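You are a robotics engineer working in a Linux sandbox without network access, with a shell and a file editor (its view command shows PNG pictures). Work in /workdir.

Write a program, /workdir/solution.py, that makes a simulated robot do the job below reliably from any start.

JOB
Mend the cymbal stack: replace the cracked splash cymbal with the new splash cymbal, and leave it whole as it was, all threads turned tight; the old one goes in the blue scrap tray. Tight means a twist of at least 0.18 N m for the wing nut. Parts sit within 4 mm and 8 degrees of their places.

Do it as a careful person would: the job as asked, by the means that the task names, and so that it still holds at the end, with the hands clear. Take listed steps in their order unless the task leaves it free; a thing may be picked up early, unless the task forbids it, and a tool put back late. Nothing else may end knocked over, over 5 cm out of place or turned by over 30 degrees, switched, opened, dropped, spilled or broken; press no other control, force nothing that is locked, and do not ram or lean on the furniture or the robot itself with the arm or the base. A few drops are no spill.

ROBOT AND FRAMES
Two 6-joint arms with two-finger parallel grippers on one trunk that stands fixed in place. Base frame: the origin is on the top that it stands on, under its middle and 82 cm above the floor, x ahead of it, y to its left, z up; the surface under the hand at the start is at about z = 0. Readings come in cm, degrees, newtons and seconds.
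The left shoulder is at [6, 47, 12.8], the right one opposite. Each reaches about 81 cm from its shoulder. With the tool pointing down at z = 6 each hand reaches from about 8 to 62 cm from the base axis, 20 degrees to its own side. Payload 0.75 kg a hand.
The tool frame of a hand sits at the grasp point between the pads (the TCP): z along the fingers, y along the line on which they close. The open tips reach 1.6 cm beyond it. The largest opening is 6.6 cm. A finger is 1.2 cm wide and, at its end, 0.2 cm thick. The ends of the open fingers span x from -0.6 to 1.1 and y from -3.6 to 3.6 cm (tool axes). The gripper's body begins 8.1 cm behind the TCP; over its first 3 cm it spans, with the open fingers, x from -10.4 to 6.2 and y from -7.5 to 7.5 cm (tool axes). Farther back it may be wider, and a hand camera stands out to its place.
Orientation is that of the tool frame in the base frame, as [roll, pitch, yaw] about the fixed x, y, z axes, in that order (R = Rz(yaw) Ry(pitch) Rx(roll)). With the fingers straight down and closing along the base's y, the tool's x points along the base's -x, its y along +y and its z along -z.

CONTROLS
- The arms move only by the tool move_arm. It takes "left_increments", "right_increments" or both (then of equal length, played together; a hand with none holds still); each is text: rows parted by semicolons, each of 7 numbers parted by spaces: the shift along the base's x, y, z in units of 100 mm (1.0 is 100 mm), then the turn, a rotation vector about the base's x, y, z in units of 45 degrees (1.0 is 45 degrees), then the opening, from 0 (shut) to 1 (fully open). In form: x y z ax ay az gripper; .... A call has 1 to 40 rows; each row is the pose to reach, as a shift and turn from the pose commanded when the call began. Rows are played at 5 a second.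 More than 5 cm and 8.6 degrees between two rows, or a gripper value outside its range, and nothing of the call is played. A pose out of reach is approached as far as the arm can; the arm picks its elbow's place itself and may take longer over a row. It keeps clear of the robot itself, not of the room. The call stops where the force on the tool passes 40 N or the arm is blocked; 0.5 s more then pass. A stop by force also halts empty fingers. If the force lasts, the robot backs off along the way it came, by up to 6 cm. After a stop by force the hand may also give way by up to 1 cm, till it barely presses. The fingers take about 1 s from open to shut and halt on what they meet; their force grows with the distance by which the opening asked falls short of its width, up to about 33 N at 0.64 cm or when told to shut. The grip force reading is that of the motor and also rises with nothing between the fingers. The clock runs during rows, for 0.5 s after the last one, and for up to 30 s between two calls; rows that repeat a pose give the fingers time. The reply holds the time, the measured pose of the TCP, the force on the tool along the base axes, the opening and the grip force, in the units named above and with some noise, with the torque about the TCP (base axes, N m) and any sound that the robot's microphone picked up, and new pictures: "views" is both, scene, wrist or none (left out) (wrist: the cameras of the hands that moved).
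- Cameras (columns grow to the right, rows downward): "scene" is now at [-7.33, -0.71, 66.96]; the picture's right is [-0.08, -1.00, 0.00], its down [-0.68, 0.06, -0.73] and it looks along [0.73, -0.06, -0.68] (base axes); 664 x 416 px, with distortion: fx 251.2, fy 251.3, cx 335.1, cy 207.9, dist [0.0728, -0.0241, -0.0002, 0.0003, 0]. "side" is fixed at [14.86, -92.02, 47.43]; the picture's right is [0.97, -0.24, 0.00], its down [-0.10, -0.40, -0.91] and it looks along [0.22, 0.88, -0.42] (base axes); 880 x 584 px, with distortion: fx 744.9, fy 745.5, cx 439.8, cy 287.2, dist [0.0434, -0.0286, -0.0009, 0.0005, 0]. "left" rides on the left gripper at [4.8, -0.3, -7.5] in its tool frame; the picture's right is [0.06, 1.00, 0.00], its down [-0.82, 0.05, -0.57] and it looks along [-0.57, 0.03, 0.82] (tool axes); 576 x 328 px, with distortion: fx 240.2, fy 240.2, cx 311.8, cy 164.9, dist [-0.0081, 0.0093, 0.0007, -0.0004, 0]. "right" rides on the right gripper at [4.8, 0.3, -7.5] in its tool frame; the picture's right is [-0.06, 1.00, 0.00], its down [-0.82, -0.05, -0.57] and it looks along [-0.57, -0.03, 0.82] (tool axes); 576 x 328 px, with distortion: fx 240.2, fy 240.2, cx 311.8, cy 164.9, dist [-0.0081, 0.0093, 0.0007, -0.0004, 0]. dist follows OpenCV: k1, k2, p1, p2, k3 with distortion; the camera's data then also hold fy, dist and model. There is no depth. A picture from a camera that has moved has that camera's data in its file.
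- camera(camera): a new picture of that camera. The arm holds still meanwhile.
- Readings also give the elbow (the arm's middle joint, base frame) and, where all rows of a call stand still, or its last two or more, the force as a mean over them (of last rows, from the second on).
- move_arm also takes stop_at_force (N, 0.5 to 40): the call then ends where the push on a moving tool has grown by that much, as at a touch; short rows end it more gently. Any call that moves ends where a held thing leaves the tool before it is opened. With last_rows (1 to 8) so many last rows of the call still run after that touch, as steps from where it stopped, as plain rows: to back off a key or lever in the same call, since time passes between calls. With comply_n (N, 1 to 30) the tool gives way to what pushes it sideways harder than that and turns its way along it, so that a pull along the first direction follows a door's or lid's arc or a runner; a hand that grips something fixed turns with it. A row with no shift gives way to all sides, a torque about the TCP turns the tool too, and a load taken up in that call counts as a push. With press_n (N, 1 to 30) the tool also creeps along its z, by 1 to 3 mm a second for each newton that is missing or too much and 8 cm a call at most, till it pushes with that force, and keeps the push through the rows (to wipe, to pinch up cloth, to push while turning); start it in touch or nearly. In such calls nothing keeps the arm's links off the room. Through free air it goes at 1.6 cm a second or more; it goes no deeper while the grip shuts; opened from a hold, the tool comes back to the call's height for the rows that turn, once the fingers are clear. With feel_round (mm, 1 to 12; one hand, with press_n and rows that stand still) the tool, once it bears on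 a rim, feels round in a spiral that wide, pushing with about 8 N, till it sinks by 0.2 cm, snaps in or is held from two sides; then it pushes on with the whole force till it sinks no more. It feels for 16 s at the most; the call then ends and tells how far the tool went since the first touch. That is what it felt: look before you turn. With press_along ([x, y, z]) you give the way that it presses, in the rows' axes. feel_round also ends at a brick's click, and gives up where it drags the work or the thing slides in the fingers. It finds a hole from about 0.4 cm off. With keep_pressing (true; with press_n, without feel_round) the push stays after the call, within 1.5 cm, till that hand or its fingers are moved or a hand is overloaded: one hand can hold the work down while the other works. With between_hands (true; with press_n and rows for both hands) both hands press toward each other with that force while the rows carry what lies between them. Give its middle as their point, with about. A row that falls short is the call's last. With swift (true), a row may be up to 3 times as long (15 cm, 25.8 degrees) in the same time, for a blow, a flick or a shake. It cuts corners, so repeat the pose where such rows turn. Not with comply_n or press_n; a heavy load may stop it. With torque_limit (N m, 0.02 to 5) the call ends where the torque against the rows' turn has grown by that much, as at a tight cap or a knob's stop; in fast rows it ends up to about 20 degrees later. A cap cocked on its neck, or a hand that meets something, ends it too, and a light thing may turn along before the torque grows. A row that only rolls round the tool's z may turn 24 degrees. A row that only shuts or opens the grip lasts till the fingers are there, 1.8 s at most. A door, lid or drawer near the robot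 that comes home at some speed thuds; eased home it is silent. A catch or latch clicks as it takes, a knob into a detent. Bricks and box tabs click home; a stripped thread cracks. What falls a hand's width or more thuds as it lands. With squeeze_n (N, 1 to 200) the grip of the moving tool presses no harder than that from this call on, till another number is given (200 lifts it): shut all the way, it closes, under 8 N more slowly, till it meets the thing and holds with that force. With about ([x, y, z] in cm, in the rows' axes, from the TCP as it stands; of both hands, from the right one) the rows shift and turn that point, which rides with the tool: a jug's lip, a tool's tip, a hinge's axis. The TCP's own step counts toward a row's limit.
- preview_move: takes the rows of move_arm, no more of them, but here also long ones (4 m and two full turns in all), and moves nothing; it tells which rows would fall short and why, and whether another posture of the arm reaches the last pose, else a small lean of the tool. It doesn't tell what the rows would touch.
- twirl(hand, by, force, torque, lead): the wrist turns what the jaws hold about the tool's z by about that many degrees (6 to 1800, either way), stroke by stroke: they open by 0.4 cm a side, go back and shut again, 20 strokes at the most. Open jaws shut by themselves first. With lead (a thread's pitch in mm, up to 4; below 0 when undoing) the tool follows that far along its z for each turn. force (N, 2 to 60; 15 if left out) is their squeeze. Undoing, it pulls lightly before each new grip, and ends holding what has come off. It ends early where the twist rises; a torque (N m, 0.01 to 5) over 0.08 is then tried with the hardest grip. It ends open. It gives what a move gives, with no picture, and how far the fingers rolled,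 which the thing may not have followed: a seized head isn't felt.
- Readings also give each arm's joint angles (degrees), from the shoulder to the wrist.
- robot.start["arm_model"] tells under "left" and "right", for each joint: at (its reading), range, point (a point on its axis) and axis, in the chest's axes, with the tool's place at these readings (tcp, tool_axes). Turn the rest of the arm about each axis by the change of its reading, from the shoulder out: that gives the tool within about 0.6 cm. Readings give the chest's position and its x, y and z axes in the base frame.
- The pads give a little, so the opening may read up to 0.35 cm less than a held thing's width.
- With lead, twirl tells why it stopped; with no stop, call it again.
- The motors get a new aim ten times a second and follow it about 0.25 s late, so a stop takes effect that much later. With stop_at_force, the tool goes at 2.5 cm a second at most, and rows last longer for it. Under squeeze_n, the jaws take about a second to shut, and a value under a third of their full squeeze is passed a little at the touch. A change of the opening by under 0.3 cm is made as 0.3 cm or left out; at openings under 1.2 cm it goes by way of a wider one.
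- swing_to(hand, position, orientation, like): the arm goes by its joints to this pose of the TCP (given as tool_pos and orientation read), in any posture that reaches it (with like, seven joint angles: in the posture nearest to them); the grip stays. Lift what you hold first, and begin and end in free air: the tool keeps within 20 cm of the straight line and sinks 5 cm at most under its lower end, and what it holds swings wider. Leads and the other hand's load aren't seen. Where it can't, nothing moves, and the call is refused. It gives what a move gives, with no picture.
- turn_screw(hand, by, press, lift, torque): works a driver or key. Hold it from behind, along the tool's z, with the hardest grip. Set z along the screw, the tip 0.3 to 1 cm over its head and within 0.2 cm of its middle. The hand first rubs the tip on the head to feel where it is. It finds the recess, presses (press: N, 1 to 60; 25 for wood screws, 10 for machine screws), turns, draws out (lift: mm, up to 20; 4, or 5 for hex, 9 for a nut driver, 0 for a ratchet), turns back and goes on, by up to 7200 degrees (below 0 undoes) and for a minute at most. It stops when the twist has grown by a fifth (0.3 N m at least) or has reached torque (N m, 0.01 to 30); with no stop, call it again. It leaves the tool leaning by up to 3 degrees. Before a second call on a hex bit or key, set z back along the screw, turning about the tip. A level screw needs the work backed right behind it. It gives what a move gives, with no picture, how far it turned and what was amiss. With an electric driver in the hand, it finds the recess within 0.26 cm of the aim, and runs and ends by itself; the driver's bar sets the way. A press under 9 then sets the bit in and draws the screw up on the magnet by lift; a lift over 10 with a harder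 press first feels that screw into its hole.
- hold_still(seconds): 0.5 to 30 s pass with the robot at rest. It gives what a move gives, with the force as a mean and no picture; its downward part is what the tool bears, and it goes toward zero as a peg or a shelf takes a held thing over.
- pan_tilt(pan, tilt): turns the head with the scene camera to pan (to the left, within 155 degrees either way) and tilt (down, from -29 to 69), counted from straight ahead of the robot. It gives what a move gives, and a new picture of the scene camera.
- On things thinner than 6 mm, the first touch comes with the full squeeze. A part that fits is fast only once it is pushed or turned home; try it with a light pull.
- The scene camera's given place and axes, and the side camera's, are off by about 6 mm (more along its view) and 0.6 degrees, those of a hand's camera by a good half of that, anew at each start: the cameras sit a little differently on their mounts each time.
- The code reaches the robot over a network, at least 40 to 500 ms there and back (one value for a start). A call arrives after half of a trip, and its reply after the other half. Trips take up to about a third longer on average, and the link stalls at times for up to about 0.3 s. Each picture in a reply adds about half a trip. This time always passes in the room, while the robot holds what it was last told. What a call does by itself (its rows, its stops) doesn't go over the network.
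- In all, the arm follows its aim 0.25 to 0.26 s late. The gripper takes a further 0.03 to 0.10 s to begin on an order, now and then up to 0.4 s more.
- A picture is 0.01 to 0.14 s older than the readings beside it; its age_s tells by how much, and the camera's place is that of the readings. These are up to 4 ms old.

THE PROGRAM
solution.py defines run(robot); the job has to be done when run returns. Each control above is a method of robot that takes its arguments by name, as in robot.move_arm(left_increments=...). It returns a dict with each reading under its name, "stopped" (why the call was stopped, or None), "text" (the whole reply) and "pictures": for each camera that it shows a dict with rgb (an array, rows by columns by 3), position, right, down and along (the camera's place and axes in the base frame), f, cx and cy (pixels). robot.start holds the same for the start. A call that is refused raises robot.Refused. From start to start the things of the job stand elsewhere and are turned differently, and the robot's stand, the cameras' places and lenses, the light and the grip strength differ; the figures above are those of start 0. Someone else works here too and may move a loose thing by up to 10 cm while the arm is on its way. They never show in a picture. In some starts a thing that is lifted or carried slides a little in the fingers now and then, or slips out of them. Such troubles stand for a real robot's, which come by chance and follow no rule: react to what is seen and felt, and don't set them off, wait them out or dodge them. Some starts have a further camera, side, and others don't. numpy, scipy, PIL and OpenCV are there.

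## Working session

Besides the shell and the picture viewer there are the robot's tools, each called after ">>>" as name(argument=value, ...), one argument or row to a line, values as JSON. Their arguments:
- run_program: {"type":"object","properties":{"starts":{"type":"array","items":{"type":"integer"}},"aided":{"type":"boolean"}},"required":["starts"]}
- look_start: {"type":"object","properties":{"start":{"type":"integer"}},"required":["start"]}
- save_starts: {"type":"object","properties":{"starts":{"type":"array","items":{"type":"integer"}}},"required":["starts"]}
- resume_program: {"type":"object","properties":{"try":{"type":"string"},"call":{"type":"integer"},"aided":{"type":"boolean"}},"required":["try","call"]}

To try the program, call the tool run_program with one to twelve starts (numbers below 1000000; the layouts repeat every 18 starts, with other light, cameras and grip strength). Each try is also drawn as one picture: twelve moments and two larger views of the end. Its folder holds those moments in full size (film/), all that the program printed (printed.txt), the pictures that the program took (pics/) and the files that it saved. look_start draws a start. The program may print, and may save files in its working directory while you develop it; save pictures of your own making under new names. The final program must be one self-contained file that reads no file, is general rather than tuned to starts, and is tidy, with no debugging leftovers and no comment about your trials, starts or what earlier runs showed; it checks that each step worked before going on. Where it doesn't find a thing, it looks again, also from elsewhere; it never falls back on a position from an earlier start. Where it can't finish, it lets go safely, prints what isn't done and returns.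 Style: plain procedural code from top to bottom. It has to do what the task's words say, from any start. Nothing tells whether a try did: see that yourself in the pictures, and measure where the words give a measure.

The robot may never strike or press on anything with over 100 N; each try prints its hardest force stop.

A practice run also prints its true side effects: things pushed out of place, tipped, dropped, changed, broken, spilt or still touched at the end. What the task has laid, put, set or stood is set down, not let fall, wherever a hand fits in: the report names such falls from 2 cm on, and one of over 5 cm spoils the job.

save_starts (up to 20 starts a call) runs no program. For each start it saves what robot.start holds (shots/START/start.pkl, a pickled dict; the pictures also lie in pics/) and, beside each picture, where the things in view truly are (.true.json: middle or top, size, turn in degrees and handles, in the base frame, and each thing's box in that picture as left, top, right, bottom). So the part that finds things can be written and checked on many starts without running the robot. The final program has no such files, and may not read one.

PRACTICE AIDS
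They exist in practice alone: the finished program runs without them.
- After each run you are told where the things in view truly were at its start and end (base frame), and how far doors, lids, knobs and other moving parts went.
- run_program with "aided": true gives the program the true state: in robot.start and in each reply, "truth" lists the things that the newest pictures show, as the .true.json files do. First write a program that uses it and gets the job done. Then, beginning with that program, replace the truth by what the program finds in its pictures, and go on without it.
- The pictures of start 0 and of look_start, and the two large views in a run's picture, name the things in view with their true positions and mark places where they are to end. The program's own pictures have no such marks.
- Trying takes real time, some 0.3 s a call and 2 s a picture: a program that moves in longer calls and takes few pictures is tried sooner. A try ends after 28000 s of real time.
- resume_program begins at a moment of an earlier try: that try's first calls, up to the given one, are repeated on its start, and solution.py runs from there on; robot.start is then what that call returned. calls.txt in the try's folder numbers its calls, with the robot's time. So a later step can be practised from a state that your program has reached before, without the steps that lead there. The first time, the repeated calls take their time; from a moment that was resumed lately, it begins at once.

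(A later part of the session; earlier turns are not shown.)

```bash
    return carry(pose, np.stack([radius * np.cos(angles), radius * np.sin(angles), height + 0 * angles], axis=-1))


def segment(first, last, count):
    first, last = np.asarray(first, float), np.asarray(last, float)
    shares = (np.arange(count)[:, None] + 0.5) / count + [0, 0.01 / np.linalg.norm(last - first)]
    return first + shares[..., None] * (last - first)


def rectangle(pose, size, height, count, corner=0.0):
    x, y = size[0] / 2, size[1] / 2
    sides = [segment((x * s, (corner - y) * s, height), (x * s, (y - corner) * s, height), count) for s in (1, -1)]
    sides += [segment(((x - corner) * s, y * s, height), ((corner - x) * s, y * s, height), count) for s in (1, -1)]
    return carry(pose, np.vstack(sides))


def behind_disc(eye, points, pose, radius):
    eye, points = carry(inverse(pose), eye), carry(inverse(pose), points)
    share = -eye[2] / (points[:, 2] - eye[2] + 1e-9)
    hits = eye + share[:, None] * (points - eye)
    return (share > 0) & (share < 0.99) & (np.hypot(hits[:, 0], hits[:, 1]) < radius)


def unhidden(cell, view, outline, but=None):
    """Drops the points that lie behind a cymbal or another round part."""
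    seen = np.ones(len(outline), bool)
    for part in cell.parts.values():
        pose = pose_now(cell, part)
        if pose is not None and part is not but:
            seen &= ~behind_disc(view.pose[:3, 3], outline[:, 0], pose, part.radius)
            seen &= ~behind_disc(view.pose[:3, 3], outline[:, 0], pose @ pose_of(UP * 0.7 * part.height),
                                 min(part.radius, 3.2))
    return outline[seen]


def pose_now(cell, part):
    holder = next((arm for arm in cell.arms.values() if arm.held is part), None)
    return true_tool(holder) @ part.in_hand if holder else part.pose


def pixels_and_normals(view, outline):
    pixels = project(view, outline)
    along = pixels[..., 1, :] - pixels[..., 0, :]
    along /= np.linalg.norm(along, axis=-1, keepdims=True) + 1e-12
    return pixels[..., 0, :], along[..., ::-1] * [1, -1]


def edge_directions(view, blur):
    """Per pixel, the doubled direction of the edge there, as a vector of length up to 1."""
    tone = cv2.GaussianBlur(np.log(view.shade + 0.08), (0, 0), blur)
    gx, gy = cv2.Sobel(tone, -1, 1, 0) / 8, cv2.Sobel(tone, -1, 0, 1) / 8
    energy = (gx * gx + gy * gy).sum(axis=2)
    gain = np.minimum(np.sqrt(energy) * blur / 0.12, 1) / (energy + 1e-9) * (view.covered == 0)
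    return np.dstack([(gx * gx - gy * gy).sum(axis=2) * gain, 2 * (gx * gy).sum(axis=2) * gain]).astype(np.float32)


def agreement(field, pixels, normals):
    """How well outlines (along the last axis) lie on edges of their own direction."""
    found = sample(field, pixels)
    x, y = normals[..., 0], normals[..., 1]
    along = found[..., 0] * (x * x - y * y) + found[..., 1] * 2 * x * y
    return (along + along * along / (np.linalg.norm(found, axis=-1) + 1e-6) - 0.5 * np.linalg.norm(found, axis=-1)).sum(-1)


def moved_points(points, changes, pivot):
    """The points after each of many small motions."""
    turns = np.radians(changes[:, 3:]).reshape(-1, *[1] * (points.ndim - 1), 3)
    once = np.cross(turns, points - pivot)
    return points + changes[:, :3].reshape(turns.shape) + once + np.cross(turns, once) / 2


def search_outline(view, outline, spread, pivot):
    """The motion, among many likely ones, that lays the outline best on the picture's edges."""
    chance = np.random.default_rng(0)
    outline = outline[::max(1, len(outline) // 160)]
    root = np.linalg.cholesky(spread + 1e-8 * np.eye(6))
    draws = chance.normal(size=(2500, 6)) * 1.2
    for blur, width in ((3.5, 0.35), (2.5, 0.18), (2.0, 0.08), (1.5, 0)):
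        scores = agreement(edge_directions(view, blur),
                           *pixels_and_normals(view, moved_points(outline, draws @ root.T, pivot)))
        best = draws[np.argsort(0.1 * (draws ** 2).sum(axis=1) - scores)[:25]]
        draws = np.vstack([best, np.repeat(best, 24, axis=0) + chance.normal(size=(600, 6)) * width])
    return root @ best[0]


def nearest_edges(view, pixels, normals, reach):
    """The offset along each normal to the best edge within reach, and that edge's contrast."""
    offsets = np.arange(-reach - 1, reach + 1.01, 0.5)
    line = pixels[:, None] + offsets[:, None] * normals[:, None]
    beside = normals[:, None, ::-1] * [1, -1]
    light = sum(sample(view.light, line + k * beside) for k in (-1.2, 0, 1.2)) / 3
    steps = np.linalg.norm(light[:, 2:] - light[:, :-2], axis=2)
    contrast = steps / (np.linalg.norm(light[:, 1:-1], axis=2) + 0.02)
    peak = (steps[:, 1:-1] >= steps[:, :-2]) & (steps[:, 1:-1] >= steps[:, 2:])
    merit = peak * (np.minimum(contrast, 0.2) + 0.1 * contrast)[:, 1:-1] * np.exp(-0.5 * (offsets[2:-2] / reach) ** 2)
    best, rows = merit.argmax(axis=1) + 1, np.arange(len(pixels))
    a, b, c = steps[rows, best - 1], steps[rows, best], steps[rows, best + 1]
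    fine = np.clip(0.25 * (a - c) / np.minimum(a - 2 * b + c, -1e-9), -0.5, 0.5)
    return offsets[best + 1] + fine, contrast[rows, best] * (merit.max(axis=1) > 0)


def fit_outline(view, outline, spread, pivot, search=True):
    """Moves the outline onto the picture's edges; spread is the covariance of likely motions.

    Returns the motion, the information that the picture gives on it, and the share and the
    number of the visible points that then lie on an edge.
    """
    change = search_outline(view, outline, spread, pivot) if search and len(outline) else np.zeros(6)
    prior = np.linalg.inv(spread + 1e-8 * np.eye(6))
    for reach, tolerance in ((5, 2.0), (4, 1.5), (3, 1.0), (2, 0.6), (2, 0.4), (2, 0.4), (2, 0.4)):
        moved = carry(nudge(change, pivot), outline)
        moved = moved[in_sight(view, moved[:, 0])]
        if len(moved) < 12:
            return SimpleNamespace(motion=np.eye(4), information=np.zeros((6, 6)), share=0.0, count=0)
        pixels, normals = pixels_and_normals(view, moved)
        offsets, contrast = nearest_edges(view, pixels, normals, reach)
        nudged = project(view, moved_points(moved[:, 0], 1e-3 * np.eye(6), pivot + change[:3]))
        slope = ((nudged - pixels) * normals).sum(axis=2).T / 1e-3
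        step = np.zeros(6)
        for _ in range(4):
            weights = np.minimum(contrast / 0.1, 1) ** 2 / (1 + ((offsets - slope @ step) / tolerance) ** 2) / tolerance
            information = slope.T @ (weights[:, None] * slope)
            step = np.linalg.solve(information + prior, slope.T @ (weights * offsets) - prior @ change)
        change = change + step
    on_edge = (np.abs(offsets) < 0.9) & (contrast > 0.05)
    return SimpleNamespace(motion=nudge(change, pivot), information=information, share=on_edge.mean(),
                           count=on_edge.sum())


def spread_of(*sizes):
    return np.diag(np.array(sizes, float) ** 2)


E
cat > src/e_learn.py <<'E'
# ----------------------------------------------------- finding the board, learning the arms' errors

def cymbal(name, shape, pose):
    hull = np.vstack([ring(np.eye(4), shape.radius, 0, 16)[:, 0], ring(np.eye(4), shape.radius / 2, shape.height, 8)[:, 0]])
    return SimpleNamespace(name=name, pose=pose, hull=hull, is_cymbal=True, **vars(shape))


def on_board(cell, x, y, z):
    return cell.board @ pose_of((x, y, z))


def lay_out(cell, board):
    """Puts all things where they belong on a board with this pose."""
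    cell.board = board
    cell.tray = on_board(cell, *TRAY_MIDDLE, 0)
    cell.parts = {part.name: part for part in (
        cymbal("bell cymbal", BELL, on_board(cell, 0, 0, BELL_RIM)),
        cymbal("cracked splash", SPLASH, on_board(cell, 0, 0, SPLASH_RIM)),
        cymbal("new splash", SPLASH, on_board(cell, *NEW_PEG, NEW_RIM)))}


def mat_outline(cell):
    return rectangle(on_board(cell, *MAT_MIDDLE, 0), MAT_SIZE, MAT_TOP - 0.08, 28)


def tray_outline(cell):
    return rectangle(cell.tray, (TRAY_WIDTH, TRAY_WIDTH), TRAY_TOP, 15, 2.0)


def landmarks(cell, view):
    """The edges of the mat and the rims of the cymbals that rest at known places."""
    mat = mat_outline(cell)
    mat = mat[~behind_disc(view.pose[:3, 3], mat[:, 0], cell.tray @ pose_of(UP * TRAY_TOP), 13.5)]
    rims = [ring(part.pose, part.radius) for part in cell.parts.values() if part.is_cymbal and part.pose is not None]
    return unhidden(cell, view, np.vstack([mat] + rims))


def find_board_in(cell, view):
    """Looks for the stack's two rims on a grid of places, then for the board's turn about them."""
    field = edge_directions(view, 2.0)
    rims = np.vstack([ring(np.eye(4), BELL.radius, BELL_RIM, 30), ring(np.eye(4), SPLASH.radius, SPLASH_RIM, 30)])
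    places = np.array(list(product(np.arange(12, 60, 0.7), np.arange(-35, 35, 0.7), [0.0])))
    scores = agreement(field, *pixels_and_normals(view, rims + places[:, None, None]))
    guesses = []
    for _ in range(4):
        place = places[scores.argmax()]
        scores[np.linalg.norm(places - place, axis=1) < 4] = -np.inf
        for yaw in np.arange(-45, 45, 1.0):
            lay_out(cell, pose_of(place, rotation(UP * yaw)))
            guesses.append((agreement(field, *pixels_and_normals(view, landmarks(cell, view))), cell.board))
    lay_out(cell, max(guesses, key=lambda guess: guess[0])[1])
    fit = fit_outline(view, landmarks(cell, view), spread_of(0.6, 0.6, 0.6, 0.6, 0.6, 1.0), cell.board[:3, 3])
    if fit.share < 0.6 or fit.count < 150:
        return False
    seen = fit.motion @ cell.board
    lay_out(cell, pose_of(seen[:3, 3] * [1, 1, 0], axes_from(UP, seen[:3, 0])))
    cell.head_error = cell.board @ inverse(seen) @ cell.head_error
    view.pose = cell.board @ inverse(seen) @ view.pose
    return True


def find_board(cell):
    for pan, tilt in ((0, 55), (15, 50), (-15, 50), (0, 42), (0, 65)):
        take_readings(cell, cell.robot.pan_tilt(pan=pan, tilt=tilt))
        cell.head_error = np.eye(4)
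        view = look(cell, "scene")
        cell.mast_top = view.pose[:3, 3] - [2, 0, 0]
        if find_board_in(cell, view):
            return view
    raise Unfinished("the cymbal stack was not found")


def camera_slope(arm, angles, pivot):
    """How the camera moves with each of the arm's errors, as a motion about the pivot."""
    back = inverse(true_camera(arm, angles, arm.errors))
    return np.column_stack([change_of(true_camera(arm, angles, arm.errors + 1e-3 * e) @ back, pivot) / 1e-3
                            for e in np.eye(len(ERROR_SIZE))])


# What a single picture's pose may differ by from the arm's model.
JITTER = spread_of(0.04, 0.04, 0.04, 0.08, 0.08, 0.08)


def refit_errors(arm):
    for _ in range(3):
        information, pull = np.diag(ERROR_SIZE ** -2.0), -arm.errors / ERROR_SIZE ** 2
        for angles, camera, pivot, weight in arm.sightings:
            miss = change_of(camera @ inverse(true_camera(arm, angles, arm.errors)), pivot)
            slope = camera_slope(arm, angles, pivot)
            trust = 1 / (1 + miss @ weight @ miss / 40) if len(arm.sightings) > 3 else 1
            information += trust * slope.T @ weight @ slope
            pull += trust * slope.T @ weight @ miss
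        arm.errors, arm.spread = arm.errors + np.linalg.solve(information, pull), np.linalg.inv(information)


def learn_from(cell, arm, view):
    """Fits a hand camera's picture to the landmarks and improves the arm's model with it."""
    pivot = true_tool(arm, view.angles)[:3, 3]
    slope = camera_slope(arm, view.angles, pivot)
    spread = slope @ arm.spread @ slope.T + 16 * JITTER
    for stage in range(2):
        fit = fit_outline(view, landmarks(cell, view), spread * (1, 4)[stage], pivot, search=stage == 0)
        if fit.share < 0.65 or fit.count < 80:
            view.pose = true_camera(arm, view.angles, arm.errors)
            print("rejected", fit.share, fit.count)  #dev
            return False
        view.pose = inverse(fit.motion) @ view.pose
    weight = np.linalg.inv(np.linalg.inv(fit.information + 1e-3 * np.eye(6)) + JITTER)
    trace("learn", arm.name, miss=change_of(view.pose @ inverse(true_camera(arm, view.angles, arm.errors)), pivot), share=fit.share, count=fit.count)  #dev
    arm.sightings.append((view.angles, view.pose, pivot, weight))
    refit_errors(arm)
    return True


def aimed_at(target, axes, distance, aside=20.0):
    """The tool pose with these axes whose camera sees the target above the fingertips."""
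    sight = axes @ [-np.sin(np.radians(aside)), 0, np.cos(np.radians(aside))]
    return pose_of(target - distance * sight - axes @ [4.8, 0, -7.5], axes)


def rest_pose(arm):
    return pose_of((24, 37 * arm.side, 30), tool_axes(0, 90, 0))


def learn_arm(cell, arm):
    """Looks at the cymbals from many postures, like those that the work needs."""
    stack = on_board(cell, 0, 0, 7)[:3, 3]
    outward = azimuth_of(stack - arm.points[0])
    inward = -90 * arm.side
    beside = on_board(cell, *(NEW_PEG if arm.side > 0 else (0, -8)), 5)[:3, 3]
    stations = [(stack, (outward, 75, 0), 30), (stack, (outward, 85, 100), 22), (stack, (outward, 85, -100), 22),
                (stack, (inward, 55, 90), 24), (stack, (inward, 30, 90 * -arm.side), 28),
                (beside, (inward, 40, 90 * -arm.side), 26), (beside, (inward, 45, 90 * arm.side), 24),
                (stack, (inward, 35, 90 * arm.side), 24), (stack, (outward, 60, 160), 24),
                (stack, (outward + 40 * arm.side, 65, 0), 22)]
    for target, (azimuth, pitch, roll), distance in stations:
        for farther, lean in product((0, 4, 8), (0, -12, 12, -25)):
            pose = aimed_at(target, tool_axes(azimuth, pitch + lean, roll), distance + farther)
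            angles = angles_for(arm, pose)
            if angles is not None and clearance(cell, arm, angles) > 3.5:
                travel(cell, arm, pose)
                learn_from(cell, arm, look(cell, arm.name))
                break
    if len(arm.sightings) < 5:
        raise Unfinished(f"the {arm.name} hand's camera does not make out the cymbals")


E
cat > build.py <<'E'
"""build.py job.py [final]: joins src/a..y and the given run part into solution.py"""
import sys, glob, re
parts=[open(f).read() for f in sorted(glob.glob('/workdir/src/[a-y]_*.py'))]+[open(sys.argv[1]).read()]
text=''.join(parts)
if len(sys.argv)>2:
    text=''.join(l for l in text.splitlines(True) if not l.rstrip().endswith('#dev'))
else:
    text=text.replace('import numpy as np\n','import numpy as np\nimport sys; sys.path.insert(0,"/workdir")\nfrom devtrace import *\n',1)
open('/workdir/solution.py' if len(sys.argv)<4 else sys.argv[3],'w').write(text)
E
cat > devtrace.py <<'E'
import pickle, copy, numpy as np, cv2
np.set_printoptions(precision=2,suppress=True,linewidth=200)
__all__=['trace','Logged','truth_of','snap','dump']
STATE={'n':0,'f':None,'t':0,'truth':{},'k':0}
def fmt(v):
    if isinstance(v,np.ndarray): return np.array2string(v.astype(float),precision=2,suppress_small=True,max_line_width=400).replace('\n','')
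    if isinstance(v,(float,np.floating)): return f'{v:.2f}'
    return str(v)
def trace(*a,**k):
    if STATE['f'] is None: STATE['f']=open('trace.txt','w')
    print(STATE['n'],f"t{STATE['t']:.0f}",*[fmt(v) for v in a],*[f'{n}={fmt(v)}' for n,v in k.items()],file=STATE['f'],flush=True)
def truth_of(name): return STATE['truth'].get(name)
def dump(tag,obj):
    pickle.dump(obj,open(f"d_{STATE['n']:04d}_{tag}.pkl",'wb'))
def snap(tag,view,pixels=None):
    im=(np.clip(view.shade,0,1)[:,:,::-1]*255).astype(np.uint8); im=cv2.resize(im,None,fx=2,fy=2,interpolation=cv2.INTER_CUBIC)
    if pixels is not None:
        for u,v in np.reshape(pixels,(-1,2)):
            if abs(u)<3000 and abs(v)<3000: cv2.circle(im,(int(round(2*u+.5)),int(round(2*v+.5))),1,(255,0,255),-1)
    STATE['k']+=1; cv2.imwrite(f"s_{STATE['n']:04d}_{STATE['k']}_{tag}.jpg",im)
class Logged:
    def __init__(s,robot):
        s._r=robot; s.start=robot.start; s.Refused=robot.Refused
        s._f=open('log.pkl','wb'); s._dump('start',{},robot.start)
    def _dump(s,name,kw,r):
        d={k:v for k,v in r.items() if k!='pictures'}
        d['pictures']={c:{a:b for a,b in p.items() if a!='rgb'} for c,p in r.get('pictures',{}).items()}
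        STATE['t']=r.get('time_s',STATE['t'])
        if r.get('pictures'):
            for t in r.get('truth') or []: STATE['truth'][t['name']]=t
        if r.get('stopped'): trace('STOPPED',name,r['stopped'])
        extra=[l for l in r['text'].splitlines() if not l.startswith(('left_','right_','chest','head','time_s','taken','left joints allow','right joints allow'))]
        if extra and not r.get('stopped'): trace('TEXT',name,' | '.join(extra)[:400])
        pickle.dump((STATE['n'],name,kw,d),s._f); s._f.flush()
    def __getattr__(s,name):
        def call(**kw):
            STATE['n']+=1
            r=getattr(s._r,name)(**kw); s._dump(name,kw,r); return r
        return call
E
cat > x1.py <<'E'
def begin(robot):
    robot=Logged(robot)
    cell = SimpleNamespace(robot=robot, arms={name: set_up_arm(robot.start, name) for name in HANDS})
    take_readings(cell, robot.start)
    for arm in cell.arms.values():
        glide(cell, arm, shifted(true_tool(arm), UP * max(0, 28 - true_tool(arm)[2, 3])), rest_pose(arm), step=3.0)
    view=find_board(cell)
    trace('board',cell.board[:3,3],azimuth_of(cell.board[:3,0]),cell.head_error[:3,3],rotation_vector(cell.head_error))
    snap('board',view,project(view,landmarks(cell,view)[:,0]))
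    return cell
def run(robot):
    cell=begin(robot)
    for arm in cell.arms.values():
        learn_arm(cell,arm)
        trace('errors',arm.errors); trace('sd',np.sqrt(np.diag(arm.spread)))
        chance=np.random.default_rng(0)
        for axes,off in((tool_axes(0,70,0),(0,0,18)),(tool_axes(-90*arm.side,15,-90*arm.side),(0,12*arm.side,16))):
            for k in range(6):
                pose=pose_of(on_board(cell,*off)[:3,3]+chance.normal(0,.7,3),axes)
                if k==0: travel(cell,arm,pose)
                else: glide(cell,arm,pose)
                trace('glide',difference(pose,true_tool(arm)),arm.sag)
                trace('settle',settle(cell,arm,pose),difference(pose,true_tool(arm)))
            view=look(cell,arm.name); view.shade=view.shade*(1-.3*view.covered[...,None])+.3*view.covered[...,None]*np.float32([0,1,0]); snap('mask',view,project(view,landmarks(cell,view)[:,0]))
        travel(cell,arm,rest_pose(arm))
E
python3 build.py x1.py && python3 - <<'E'
import pickle,time,sys
sys.path.insert(0,'/workdir')
from solution import *
st=pickle.load(open('shots/3/start.pkl','rb'))
for h in HANDS:
    a=set_up_arm(st,h); a.errors=np.random.default_rng(1).normal(size=17)*ERROR_SIZE
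    print(a.points,a.axes,a.tool,a.mount)
    for q in([50,10,80,30,70,20],[20,-20,130,-110,50,-150]):
        q=np.array(q,float); t=time.time(); print(angles_for(a,true_tool(a,q)),time.time()-t)
E
```

```text
[[ 6.02 47.    8.  ]
 [ 6.02 47.   12.8 ]
 [11.98 47.   42.8 ]
 [11.98 47.   62.81]
 [11.97 47.   72.8 ]
 [11.98 47.   83.27]] [[ 0.  0. -1.]
 [-0.  1.  0.]
 [-0.  1. -0.]
 [ 0. -0. -1.]
 [ 0.  1.  0.]
 [ 0. -0. -1.]] [[ 1.    0.   -0.   11.97]
 [-0.    1.    0.   46.99]
 [ 0.   -0.    1.   92.77]
 [ 0.    0.    0.    1.  ]] [[ 0.06 -0.82 -0.57  4.9 ]
 [ 1.    0.05  0.03 -0.3 ]
 [ 0.   -0.58  0.82 -7.41]
 [ 0.    0.    0.    1.  ]]
[50. 10. 80. 30. 70. 20.] 0.0017750263214111328
[  20.  -20.  130. -110.   50. -150.] 0.0010809898376464844
[[  6.02 -47.     8.  ]
 [  6.02 -47.    12.8 ]
 [ 11.97 -47.    42.8 ]
 [ 11.97 -47.01  62.8 ]
 [ 11.97 -47.    72.81]
 [ 11.97 -47.    83.29]] [[ 0.  0.  1.]
 [ 0.  1.  0.]
 [ 0.  1. -0.]
 [-0.  0.  1.]
 [-0.  1. -0.]
 [ 0.  0.  1.]] [[  1.    -0.    -0.    11.96]
 [  0.     1.     0.   -47.  ]
 [  0.    -0.     1.    92.79]
 [  0.     0.     0.     1.  ]] [[-0.06 -0.82 -0.57  4.84]
 [ 1.   -0.05 -0.04  0.22]
 [ 0.   -0.57  0.82 -7.53]
 [ 0.    0.    0.    1.  ]]
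[50. 10. 80. 30. 70. 20.] 0.0011560916900634766
[  20.  -20.  130. -110.   50. -150.] 0.0011110305786132812
```

```bash
cd /workdir && ls && wc -l src/*.py x1.py && cat src/a_head.py
```

```text
__pycache__
build.py
dev.py
devtrace.py
kin.py
old
pics
plot.py
runs
shots
solution.py
src
start0
tools_montage.py
v
vis.py
x1.py
  120 src/a_head.py
  183 src/b_arm.py
  130 src/c_room.py
  228 src/d_see.py
  147 src/e_learn.py
   25 x1.py
  833 total
"""Mend the cymbal stack.

The stack is taken apart from the top (wing nut, bell cymbal, red felt, cracked splash), the
cracked splash is laid in the scrap tray, and the stack is built up again with the new splash.

Lengths are in cm and angles in degrees. A pose is a 4 x 4 matrix in the base frame. The joints
read a few degrees wrong, so each arm first learns its errors by looking at the cymbals.
"""
from itertools import product
from types import SimpleNamespace

import cv2
import numpy as np

UP = np.array([0.0, 0.0, 1.0])
HANDS = ("left", "right")

# The parts. Places on the board are counted from the foot of the stand's rod, with x away from
# the robot; heights of a part are counted from its lowest point.
MAT_MIDDLE, MAT_SIZE, MAT_TOP = (-2.5, -0.5), (27.6, 73.7), 0.8
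TRAY_MIDDLE, TRAY_WIDTH, TRAY_FLOOR, TRAY_TOP = (-2.5, -25.0), 23.4, 1.2, 3.5
NEW_PEG, SPARE_PEG = (1.0, 26.0), (-11.0, 12.5)
ROD_TOP = 13.0
NEW_RIM, SPLASH_RIM, BELL_RIM = 4.24, 6.15, 9.13
SPLASH = SimpleNamespace(radius=10.0, height=2.2, slope=10.0)
BELL = SimpleNamespace(radius=7.0, height=1.85, slope=12.0)


class Unfinished(Exception):
    """A step could not be done."""


# ---------------------------------------------------------------------------------- geometry

def unit(v):
    return np.asarray(v, float) / (np.linalg.norm(v) + 1e-12)


def cross(a, b):
    return np.array([a[1] * b[2] - a[2] * b[1], a[2] * b[0] - a[0] * b[2], a[0] * b[1] - a[1] * b[0]])


def rotation(vector):
    return cv2.Rodrigues(np.radians(np.asarray(vector, float)))[0]


def rotation_vector(matrix):
    sine = np.array([matrix[2, 1] - matrix[1, 2], matrix[0, 2] - matrix[2, 0], matrix[1, 0] - matrix[0, 1]]) / 2
    return unit(sine) * np.degrees(np.arctan2(np.linalg.norm(sine), (np.trace(matrix[:3, :3]) - 1) / 2))


def pose_of(place=(0, 0, 0), axes=np.eye(3)):
    pose = np.eye(4)
    pose[:3, :3], pose[:3, 3] = axes, place
    return pose


def inverse(pose):
    return pose_of(-pose[:3, 3] @ pose[:3, :3], pose[:3, :3].T)


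def carry(pose, points):
    return np.asarray(points, float) @ pose[:3, :3].T + pose[:3, 3]


def shifted(pose, shift):
    return pose_of(pose[:3, 3] + shift, pose[:3, :3])


def turning(vector, pivot=(0, 0, 0)):
    axes = rotation(vector)
    return pose_of(pivot - axes @ np.asarray(pivot, float), axes)


def nudge(change, pivot):
    """The motion that turns by change[3:] about the pivot and shifts by change[:3]."""
    return shifted(turning(change[3:], pivot), change[:3])


def change_of(motion, pivot):
    return np.r_[carry(motion, pivot) - pivot, rotation_vector(motion)]


def difference(goal, pose):
    return np.r_[goal[:3, 3] - pose[:3, 3], rotation_vector(goal[:3, :3] @ pose[:3, :3].T)]


def between(first, last, share):
    return nudge(difference(last, first) * share, first[:3, 3]) @ first


def axes_from(z, x):
    z = unit(z)
    x = unit(x - z * np.dot(x, z))
    return np.column_stack([x, cross(z, x), z])


def heading(azimuth):
    return np.array([np.cos(np.radians(azimuth)), np.sin(np.radians(azimuth)), 0.0])


def azimuth_of(v):
    return np.degrees(np.arctan2(v[1], v[0]))


def angle_between(a, b):
    return np.degrees(np.arctan2(np.linalg.norm(cross(a, b)), np.dot(a, b)))


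def angle_about(axis, a, b):
    return np.degrees(np.arctan2(axis @ cross(a, b), a @ b - (a @ axis) * (b @ axis)))


def tool_axes(azimuth, pitch, roll):
    """Fingers toward the azimuth, pitched down; the camera is below at roll 0 and left at 90."""
    z = heading(azimuth) * np.cos(np.radians(pitch)) - UP * np.sin(np.radians(pitch))
    left = heading(azimuth + 90)
    return axes_from(z, cross(left, z) * np.cos(np.radians(roll)) + left * np.sin(np.radians(roll)))
```

```bash
cd /workdir && cat src/b_arm.py src/c_room.py
```

```text
# -------------------------------------------------------------------------------- the arms

JOINTS = [0, 1, 3, 4, 5, 6]
# Half the band within which friction keeps each joint from following its command.
PLAY = np.array([0.1, 0.7, 0.25, 0.15, 0.3, 0.15])
# Likely size of an arm's errors: joint zeros, its foot's shift and lean, the camera's mount.
ERROR_SIZE = np.array([1.2, 1.0, 1.0, 3.0, 2.0, 2.0, 0.7, 0.7, 0.3, 0.4, 0.4, 0.3, 0.3, 0.3, 0.35, 0.35, 0.35])


def chain(arm, angles):
    """The tool's pose at these joint angles, with a point on each joint's axis and the axes."""
    motion, points, axes = np.eye(4), [], []
    for point, axis, angle in zip(arm.points, arm.axes, angles):
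        points.append(carry(motion, point))
        axes.append(motion[:3, :3] @ axis)
        motion = motion @ turning(axis * angle, point)
    return motion @ arm.tool, np.array(points), np.array(axes)


def jacobian(arm, angles):
    tool, points, axes = chain(arm, angles)
    return np.vstack([np.radians(np.cross(axes, tool[:3, 3] - points)).T, axes.T])


def footing(arm, errors):
    return nudge(np.r_[errors[6:11], 0], arm.points[0])


def true_tool(arm, angles=None, errors=None):
    angles = arm.angles if angles is None else angles
    errors = arm.errors if errors is None else errors
    return footing(arm, errors) @ chain(arm, angles + errors[:6])[0]


def true_camera(arm, angles, errors):
    return true_tool(arm, angles, errors) @ nudge(errors[11:], arm.mount[:3, 3]) @ arm.mount


def angles_for(arm, pose):
    """The joint readings at which the tool truly has this pose, or None."""
    pose = inverse(footing(arm, arm.errors)) @ pose
    shoulder, elbow, wrist = arm.points[[1, 2, 4]]
    upper, fore, hand = elbow - shoulder, wrist - elbow, arm.tool[:3, 3] - wrist
    reach = pose[:3, 3] - pose[:3, 2] * np.linalg.norm(hand) - shoulder
    bend = (reach @ reach - upper @ upper - fore @ fore) / (2 * np.linalg.norm(upper) * np.linalg.norm(fore))
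    if abs(bend) > 1:
        return None
    axes, q = arm.axes, np.zeros(6)
    q[0] = angle_about(axes[0], cross(axes[1], UP), reach)
    q[2] = np.degrees(np.arccos(bend)) - angle_about(axes[2], upper, fore)
    q[1] = angle_about(axes[1], upper + rotation(axes[2] * q[2]) @ fore, rotation(-axes[0] * q[0]) @ reach)
    rest = chain(arm, q)[0][:3, :3]
    rest = arm.tool[:3, :3] @ rest.T @ pose[:3, :3] @ arm.tool[:3, :3].T
    q[4] = angle_between(hand, rest @ hand)
    q[3] = angle_about(axes[3], rotation(axes[4] * q[4]) @ hand, rest @ hand)
    q[5] = angle_about(axes[5], axes[4], rotation(-axes[4] * q[4]) @ rotation(-axes[3] * q[3]) @ rest @ axes[4])
    for _ in range(2):
        slope = jacobian(arm, q)
        q += np.linalg.solve(slope.T @ slope + 1e-4 * np.eye(6), slope.T @ difference(pose, chain(arm, q)[0]))
    q -= arm.errors[:6]
    return q if (q > arm.limits[:, 0]).all() and (q < arm.limits[:, 1]).all() else None


def set_up_arm(start, name):
    model = start["arm_model"][name]
    chest = pose_of(start["chest position"], axes_from(start["chest axes"][2], np.array(start["chest axes"][0])))
    arm = SimpleNamespace(name=name, side=1 if name == "left" else -1, limits=np.array(model["range"])[JOINTS])
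    arm.points = carry(chest, np.array(model["point"])[JOINTS])
    arm.axes = np.array([chest[:3, :3] @ unit(model["axis"][i]) for i in JOINTS])
    arm.tool = chest @ pose_of(model["tcp"], axes_from(model["tool_axes"][2], np.array(model["tool_axes"][0])))
    at = np.array(model["at"])[JOINTS]
    arm.tool, arm.points, arm.axes = chain(arm, -at)
    arm.mount = inverse(chain(arm, at)[0]) @ given_pose(start["pictures"][name])
    arm.errors, arm.spread, arm.sightings = np.zeros(len(ERROR_SIZE)), np.diag(ERROR_SIZE ** 2), []
    arm.command, arm.sag = at.copy(), np.zeros(6)
    arm.opening, arm.held = 1.0, None
    return arm


def take_readings(cell, reply):
    """Keeps a reply's readings; the tool's place refines the coarsely rounded joint angles."""
    cell.reply = reply
    for arm in cell.arms.values():
        angles = np.array(reply[arm.name + "_joint angles"])[JOINTS]
        slope = jacobian(arm, angles)[:3]
        miss = reply[arm.name + "_tool_pos"] - chain(arm, angles)[0][:3, 3]
        arm.angles = angles + slope.T @ np.linalg.solve(slope @ slope.T + 0.1 * np.eye(3), miss)
        arm.width = reply[arm.name + "_gripper_width"]
        arm.force = np.array(reply[arm.name + "_ft_force"])
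    return reply


def send_rows(cell, arm, commands, openings, **options):
    """Plays commanded joint angles as rows. Returns why the call was stopped, or None."""
    first = chain(arm, arm.command)[0]
    rows = [np.r_[difference(chain(arm, q)[0], first) / [10, 10, 10, 45, 45, 45], opening]
            for q, opening in zip(commands, openings)]
    text = "; ".join(" ".join(f"{value:.5f}" for value in row) for row in rows)
    reply = take_readings(cell, cell.robot.move_arm(views="none", **{arm.name + "_increments": text}, **options))
    arm.command, arm.opening = commands[-1], openings[-1]
    if reply["stopped"] or "press_n" in options or np.abs(arm.command - arm.angles).max() > 6:
        arm.command = arm.angles + arm.sag
    return reply["stopped"]


def play(cell, arm, path, openings=None, free=True, **options):
    """Leads the joints through a list of angles, each command ahead by the joint's friction band."""
    openings = np.broadcast_to(arm.opening if openings is None else openings, len(path))
    lead = np.clip(arm.command - arm.angles - arm.sag, -PLAY, PLAY)
    first, commands = arm.angles, []
    for before, angles in zip([first] + list(path), path):
        lead = np.clip(lead + 10 * (angles - before), -PLAY, PLAY)
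        commands.append(angles + arm.sag + lead)
    commands, openings = commands + commands[-1:], list(openings) + [openings[-1]]
    done = 0
    while done < len(commands):
        count = 1
        while (count < 40 and done + count < len(commands)
               and angle_turned(arm, arm.command, commands[done + count]) < 150):
            count += 1
        stopped = send_rows(cell, arm, commands[done:done + count], openings[done:done + count], **options)
        if stopped:
            return stopped
        done += count
    if free:
        sliding = (np.abs(lead) >= PLAY) & ((arm.angles - first) * np.sign(lead) > 0.08)
        arm.sag = np.where(sliding, arm.command - arm.angles - lead, arm.sag)
        arm.sag = np.clip(arm.sag, arm.command - arm.angles - PLAY, arm.command - arm.angles + PLAY)
    return None


def angle_turned(arm, first, last):
    return np.linalg.norm(difference(chain(arm, last)[0], chain(arm, first)[0])[3:])


def in_rows(arm, first, last, step=3.0):
    """A straight line in joint space, cut into rows."""
    poses = [chain(arm, first + (last - first) * share)[0] for share in np.linspace(0, 1, 9)]
    steps = np.array([difference(b, a) for a, b in zip(poses, poses[1:])])
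    count = 8 * max(np.linalg.norm(steps[:, :3], axis=1).max() / step, np.linalg.norm(steps[:, 3:], axis=1).max() / 6)
    count = max(1, int(np.ceil(count)))
    return [first + (last - first) * (k + 1) / count for k in range(count)]


def line_of(arm, poses, step):
    """Joint angles along straight lines from the present pose through these poses."""
    path, before = [], true_tool(arm)
    for pose in poses:
        change = difference(pose, before)
        count = int(np.ceil(max(np.linalg.norm(change[:3]) / step, np.linalg.norm(change[3:]) / min(5, 4 * step), 1)))
        path += [angles_for(arm, between(before, pose, (k + 1) / count)) for k in range(count)]
        before = pose
    if any(angles is None for angles in path) or np.abs(np.diff([arm.angles] + path, axis=0)).max() > 40:
        raise Unfinished(f"the {arm.name} arm cannot follow a line that the step needs")
    return path


def glide(cell, arm, *poses, step=1.0, opening=None, free=True, **options):
    return play(cell, arm, line_of(arm, poses, step), opening, free, **options)


def settle(cell, arm, pose, within=0.06, point=(0, 0, 0)):
    """Trims the joints until this point of the tool is where the pose puts it."""
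    point = np.asarray(point, float)
    for attempt in range(8):
        tool = true_tool(arm)
        miss = change_of(pose @ inverse(tool), carry(tool, point))
        if np.linalg.norm(miss[:3]) < within and np.linalg.norm(miss[3:]) < 1.2:
            break
        slope = jacobian(arm, arm.angles)
        slope[:3] += np.cross(np.radians(slope[3:]).T, tool[:3, :3] @ point).T
        weights = np.array([1, 1, 1, 0.1, 0.1, 0.1]) ** 2
        reluctance = np.diag([0.02, 0.25 if np.linalg.norm(miss[:3]) < 0.3 else 0.04, 0.03, 0.02, 0.02, 0.02]) ** 2
        trim = np.linalg.solve(slope.T @ (weights[:, None] * slope) + reluctance, slope.T @ (weights * miss))
        if play(cell, arm, in_rows(arm, arm.angles, arm.angles + trim, 1.0)):
            break
    return np.linalg.norm(carry(true_tool(arm), point) - carry(pose, point))


def set_fingers(cell, arm, opening, rows=3, **options):
    return send_rows(cell, arm, [arm.command] * rows, [opening] * rows, **options)


# ---------------------------------------------------------------------- keeping clear of things

# Points on the hand's surface in the tool frame: rail, cameras and wrist.
HAND_POINTS = np.array(
    [(x, y, z) for x in (-3, 3) for y in (-7.5, -3.7, 0, 3.7, 7.5) for z in (-8.1, -11.1)]
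    + [(x, y, z) for x in (-10.4, -7) for y in (-2.5, 2.5) for z in (-9, -14.5)]
    + [(6.2, y, z) for y in (-1.3, 1.3) for z in (-7, -10)]
    + [(x, y, z) for x in (-3.2, 3.2) for y in (-3, 3) for z in (-14, -18, -22)], float)
# Corners of one finger, with y counted outward from its pad.
FINGER = np.array([(0.95, 0, 1.7), (-0.45, 0, 1.7), (0.95, 0.25, 1.7), (-0.45, 0.25, 1.7), (1.8, 1.3, -1.5),
                   (-1.4, 1.3, -1.5), (3.0, 0, -4.2), (3.0, 2.5, -4.2), (-2.4, 0, -6.2), (-2.4, 2.5, -6.2),
                   (2.6, 2.5, -6.2), (2.6, 0, -6.2)])


def finger_points(width, side):
    return (FINGER + [0, width / 2, 0]) * [1, side, 1]


def cylinder_gap(points, middle, radius, low, high):
    across = np.hypot(points[:, 0] - middle[0], points[:, 1] - middle[1]) - radius
    along = np.maximum(low - points[:, 2], points[:, 2] - high)
    return np.where((across > 0) & (along > 0), np.hypot(across, along), np.maximum(across, along))


def rod_gap(points, first, last, radius):
    share = np.clip((points - first) @ (last - first) / np.sum((last - first) ** 2), 0, 1)
    return np.linalg.norm(points - first - share[:, None] * (last - first), axis=1) - radius


def hand_points(arm, tool, fingers=True):
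    points = [HAND_POINTS]
    if fingers:
        points += [finger_points(max(arm.width, 6.6 * arm.opening), side) for side in (1, -1)]
        if arm.held:
            points.append(carry(arm.held.in_hand, arm.held.hull))
    return carry(tool, np.vstack(points))


def room_gap(cell, points):
    """How far these points stay from the table, the board's things, the leaflet and the mast."""
    gaps = [points[:, 2] - MAT_TOP, rod_gap(points, np.zeros(3), cell.mast_top, 3.0),
            cylinder_gap(points, (0, 0), 5.5, 0, 9)]
    gaps += [cylinder_gap(points, arm.points[0], 11, 0, 9) for arm in cell.arms.values()]
    local = carry(inverse(cell.board), points)
    x, y, z = local.T
    gaps += [np.maximum.reduce([0.83 * (13 - x) + 0.55 * z, z - 27, np.abs(y) - 34]), 33 - x,
             cylinder_gap(local, (0, 0), 6.6, 0, 3.5), cylinder_gap(local, (0, 0), 0.6, 0, ROD_TOP),
             cylinder_gap(local, NEW_PEG, 1.6, 0, 7.5), cylinder_gap(local, SPARE_PEG, 1.6, 0, 7.0)]
    x, y, z = carry(inverse(cell.tray), points).T
    gaps.append(np.maximum(np.abs(np.maximum(np.abs(x), np.abs(y)) - TRAY_WIDTH / 2) - 0.3, z - TRAY_TOP))
    for part in cell.parts.values():
        if part.pose is not None:
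            hull = carry(part.pose, part.hull)
            gaps.append(cylinder_gap(points, hull.mean(axis=0), part.radius, hull[:, 2].min(), hull[:, 2].max()))
    return min(gap.min() for gap in gaps)


def clearance(cell, arm, angles, fingers=True):
    """The least room that the arm has at these angles; joints near a limit count as little room."""
    tool = true_tool(arm, angles)
    points = hand_points(arm, tool, fingers)
    joints = chain(arm, angles)[1]
    gaps = [room_gap(cell, points), room_gap(cell, joints[2:5]) - 3.5,
            rod_gap(points, joints[0], joints[1], 5.0).min(), rod_gap(points, joints[1], joints[2], 3.5).min(),
            (angles[4] - 12) / 2, (117 - angles[4]) / 2, (angles[2] - 20) / 2, (158 - angles[2]) / 2,
            (angles - arm.limits[:, 0]).min() / 2, (arm.limits[:, 1] - angles).min() / 2]
    other = other_arm(cell, arm)
    joints = chain(other, other.angles)[1]
    gaps += [rod_gap(points, joints[i], joints[j], 4.5).min() for i, j in ((1, 2), (2, 4))]
    others = hand_points(other, true_tool(other), fingers)
    gaps.append(np.sqrt(((points[:, None] - others) ** 2).sum(axis=2).min()) - 2)
    return min(gaps)


def other_arm(cell, arm):
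    return cell.arms["left" if arm.name == "right" else "right"]


def line_is_clear(cell, arm, first, last, least):
    """The line keeps 2.5 cm of room; near an end, no less than that end has."""
    count = int(np.abs((last - first) * [1, 1, 1, 0.5, 0.5, 0.3]).max() / 2.5) + 2
    for k in sorted(range(1, count), key=lambda k: k % 4):
        wanted = min(2.5, least[0] - 0.2 + 0.3 * k, least[1] - 0.2 + 0.3 * (count - k))
        if clearance(cell, arm, first + (last - first) * k / count) < wanted:
            return False
    return True


def route(cell, arm, goal):
    """Corners in joint space of a clear way to the goal, or None."""
    first = arm.angles
    room = clearance(cell, arm, first), clearance(cell, arm, goal)
    if line_is_clear(cell, arm, first, goal, room):
        return [goal]
    chance = np.random.default_rng(0)
    ends = [[], []]
    for attempt in range(400):
        via = between(true_tool(arm, first), true_tool(arm, goal), chance.uniform(-0.1, 1.1))
        via = nudge(np.r_[chance.normal([0, 0, 8], 5), chance.normal(0, 12, 3)], via[:3, 3]) @ via
        via = angles_for(arm, via) if attempt % 2 else first + (goal - first) * chance.uniform() + chance.normal(
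            [0, -8, -8, 0, 0, 0], 15)
        if via is None or clearance(cell, arm, via) < 3:
            continue
        reached = line_is_clear(cell, arm, first, via, (room[0], 3)), line_is_clear(cell, arm, via, goal, (3, room[1]))
        if all(reached):
            return [via, goal]
        for end in (0, 1):
            if reached[end]:
                ends[end].append(via)
                for partner in ends[1 - end][:3]:
                    if line_is_clear(cell, arm, via, partner, (3, 3)):
                        return [via, partner, goal] if end == 0 else [partner, via, goal]
    return None


def travel(cell, arm, pose, opening=None):
    """Takes the tool to the pose by a clear way."""
    for attempt in range(3):
        goal = angles_for(arm, pose)
        corners = None if goal is None else route(cell, arm, goal)
        if corners is None:
            break
        step = 2.0 if arm.held else 3.0
        path = sum((in_rows(arm, a, b, step) for a, b in zip([arm.angles] + corners, corners)), [])
        stopped = play(cell, arm, path, opening)
        if not stopped and np.linalg.norm(true_tool(arm)[:3, 3] - pose[:3, 3]) < 1.5:
            return
    raise Unfinished(f"the {arm.name} arm finds no clear way")
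```

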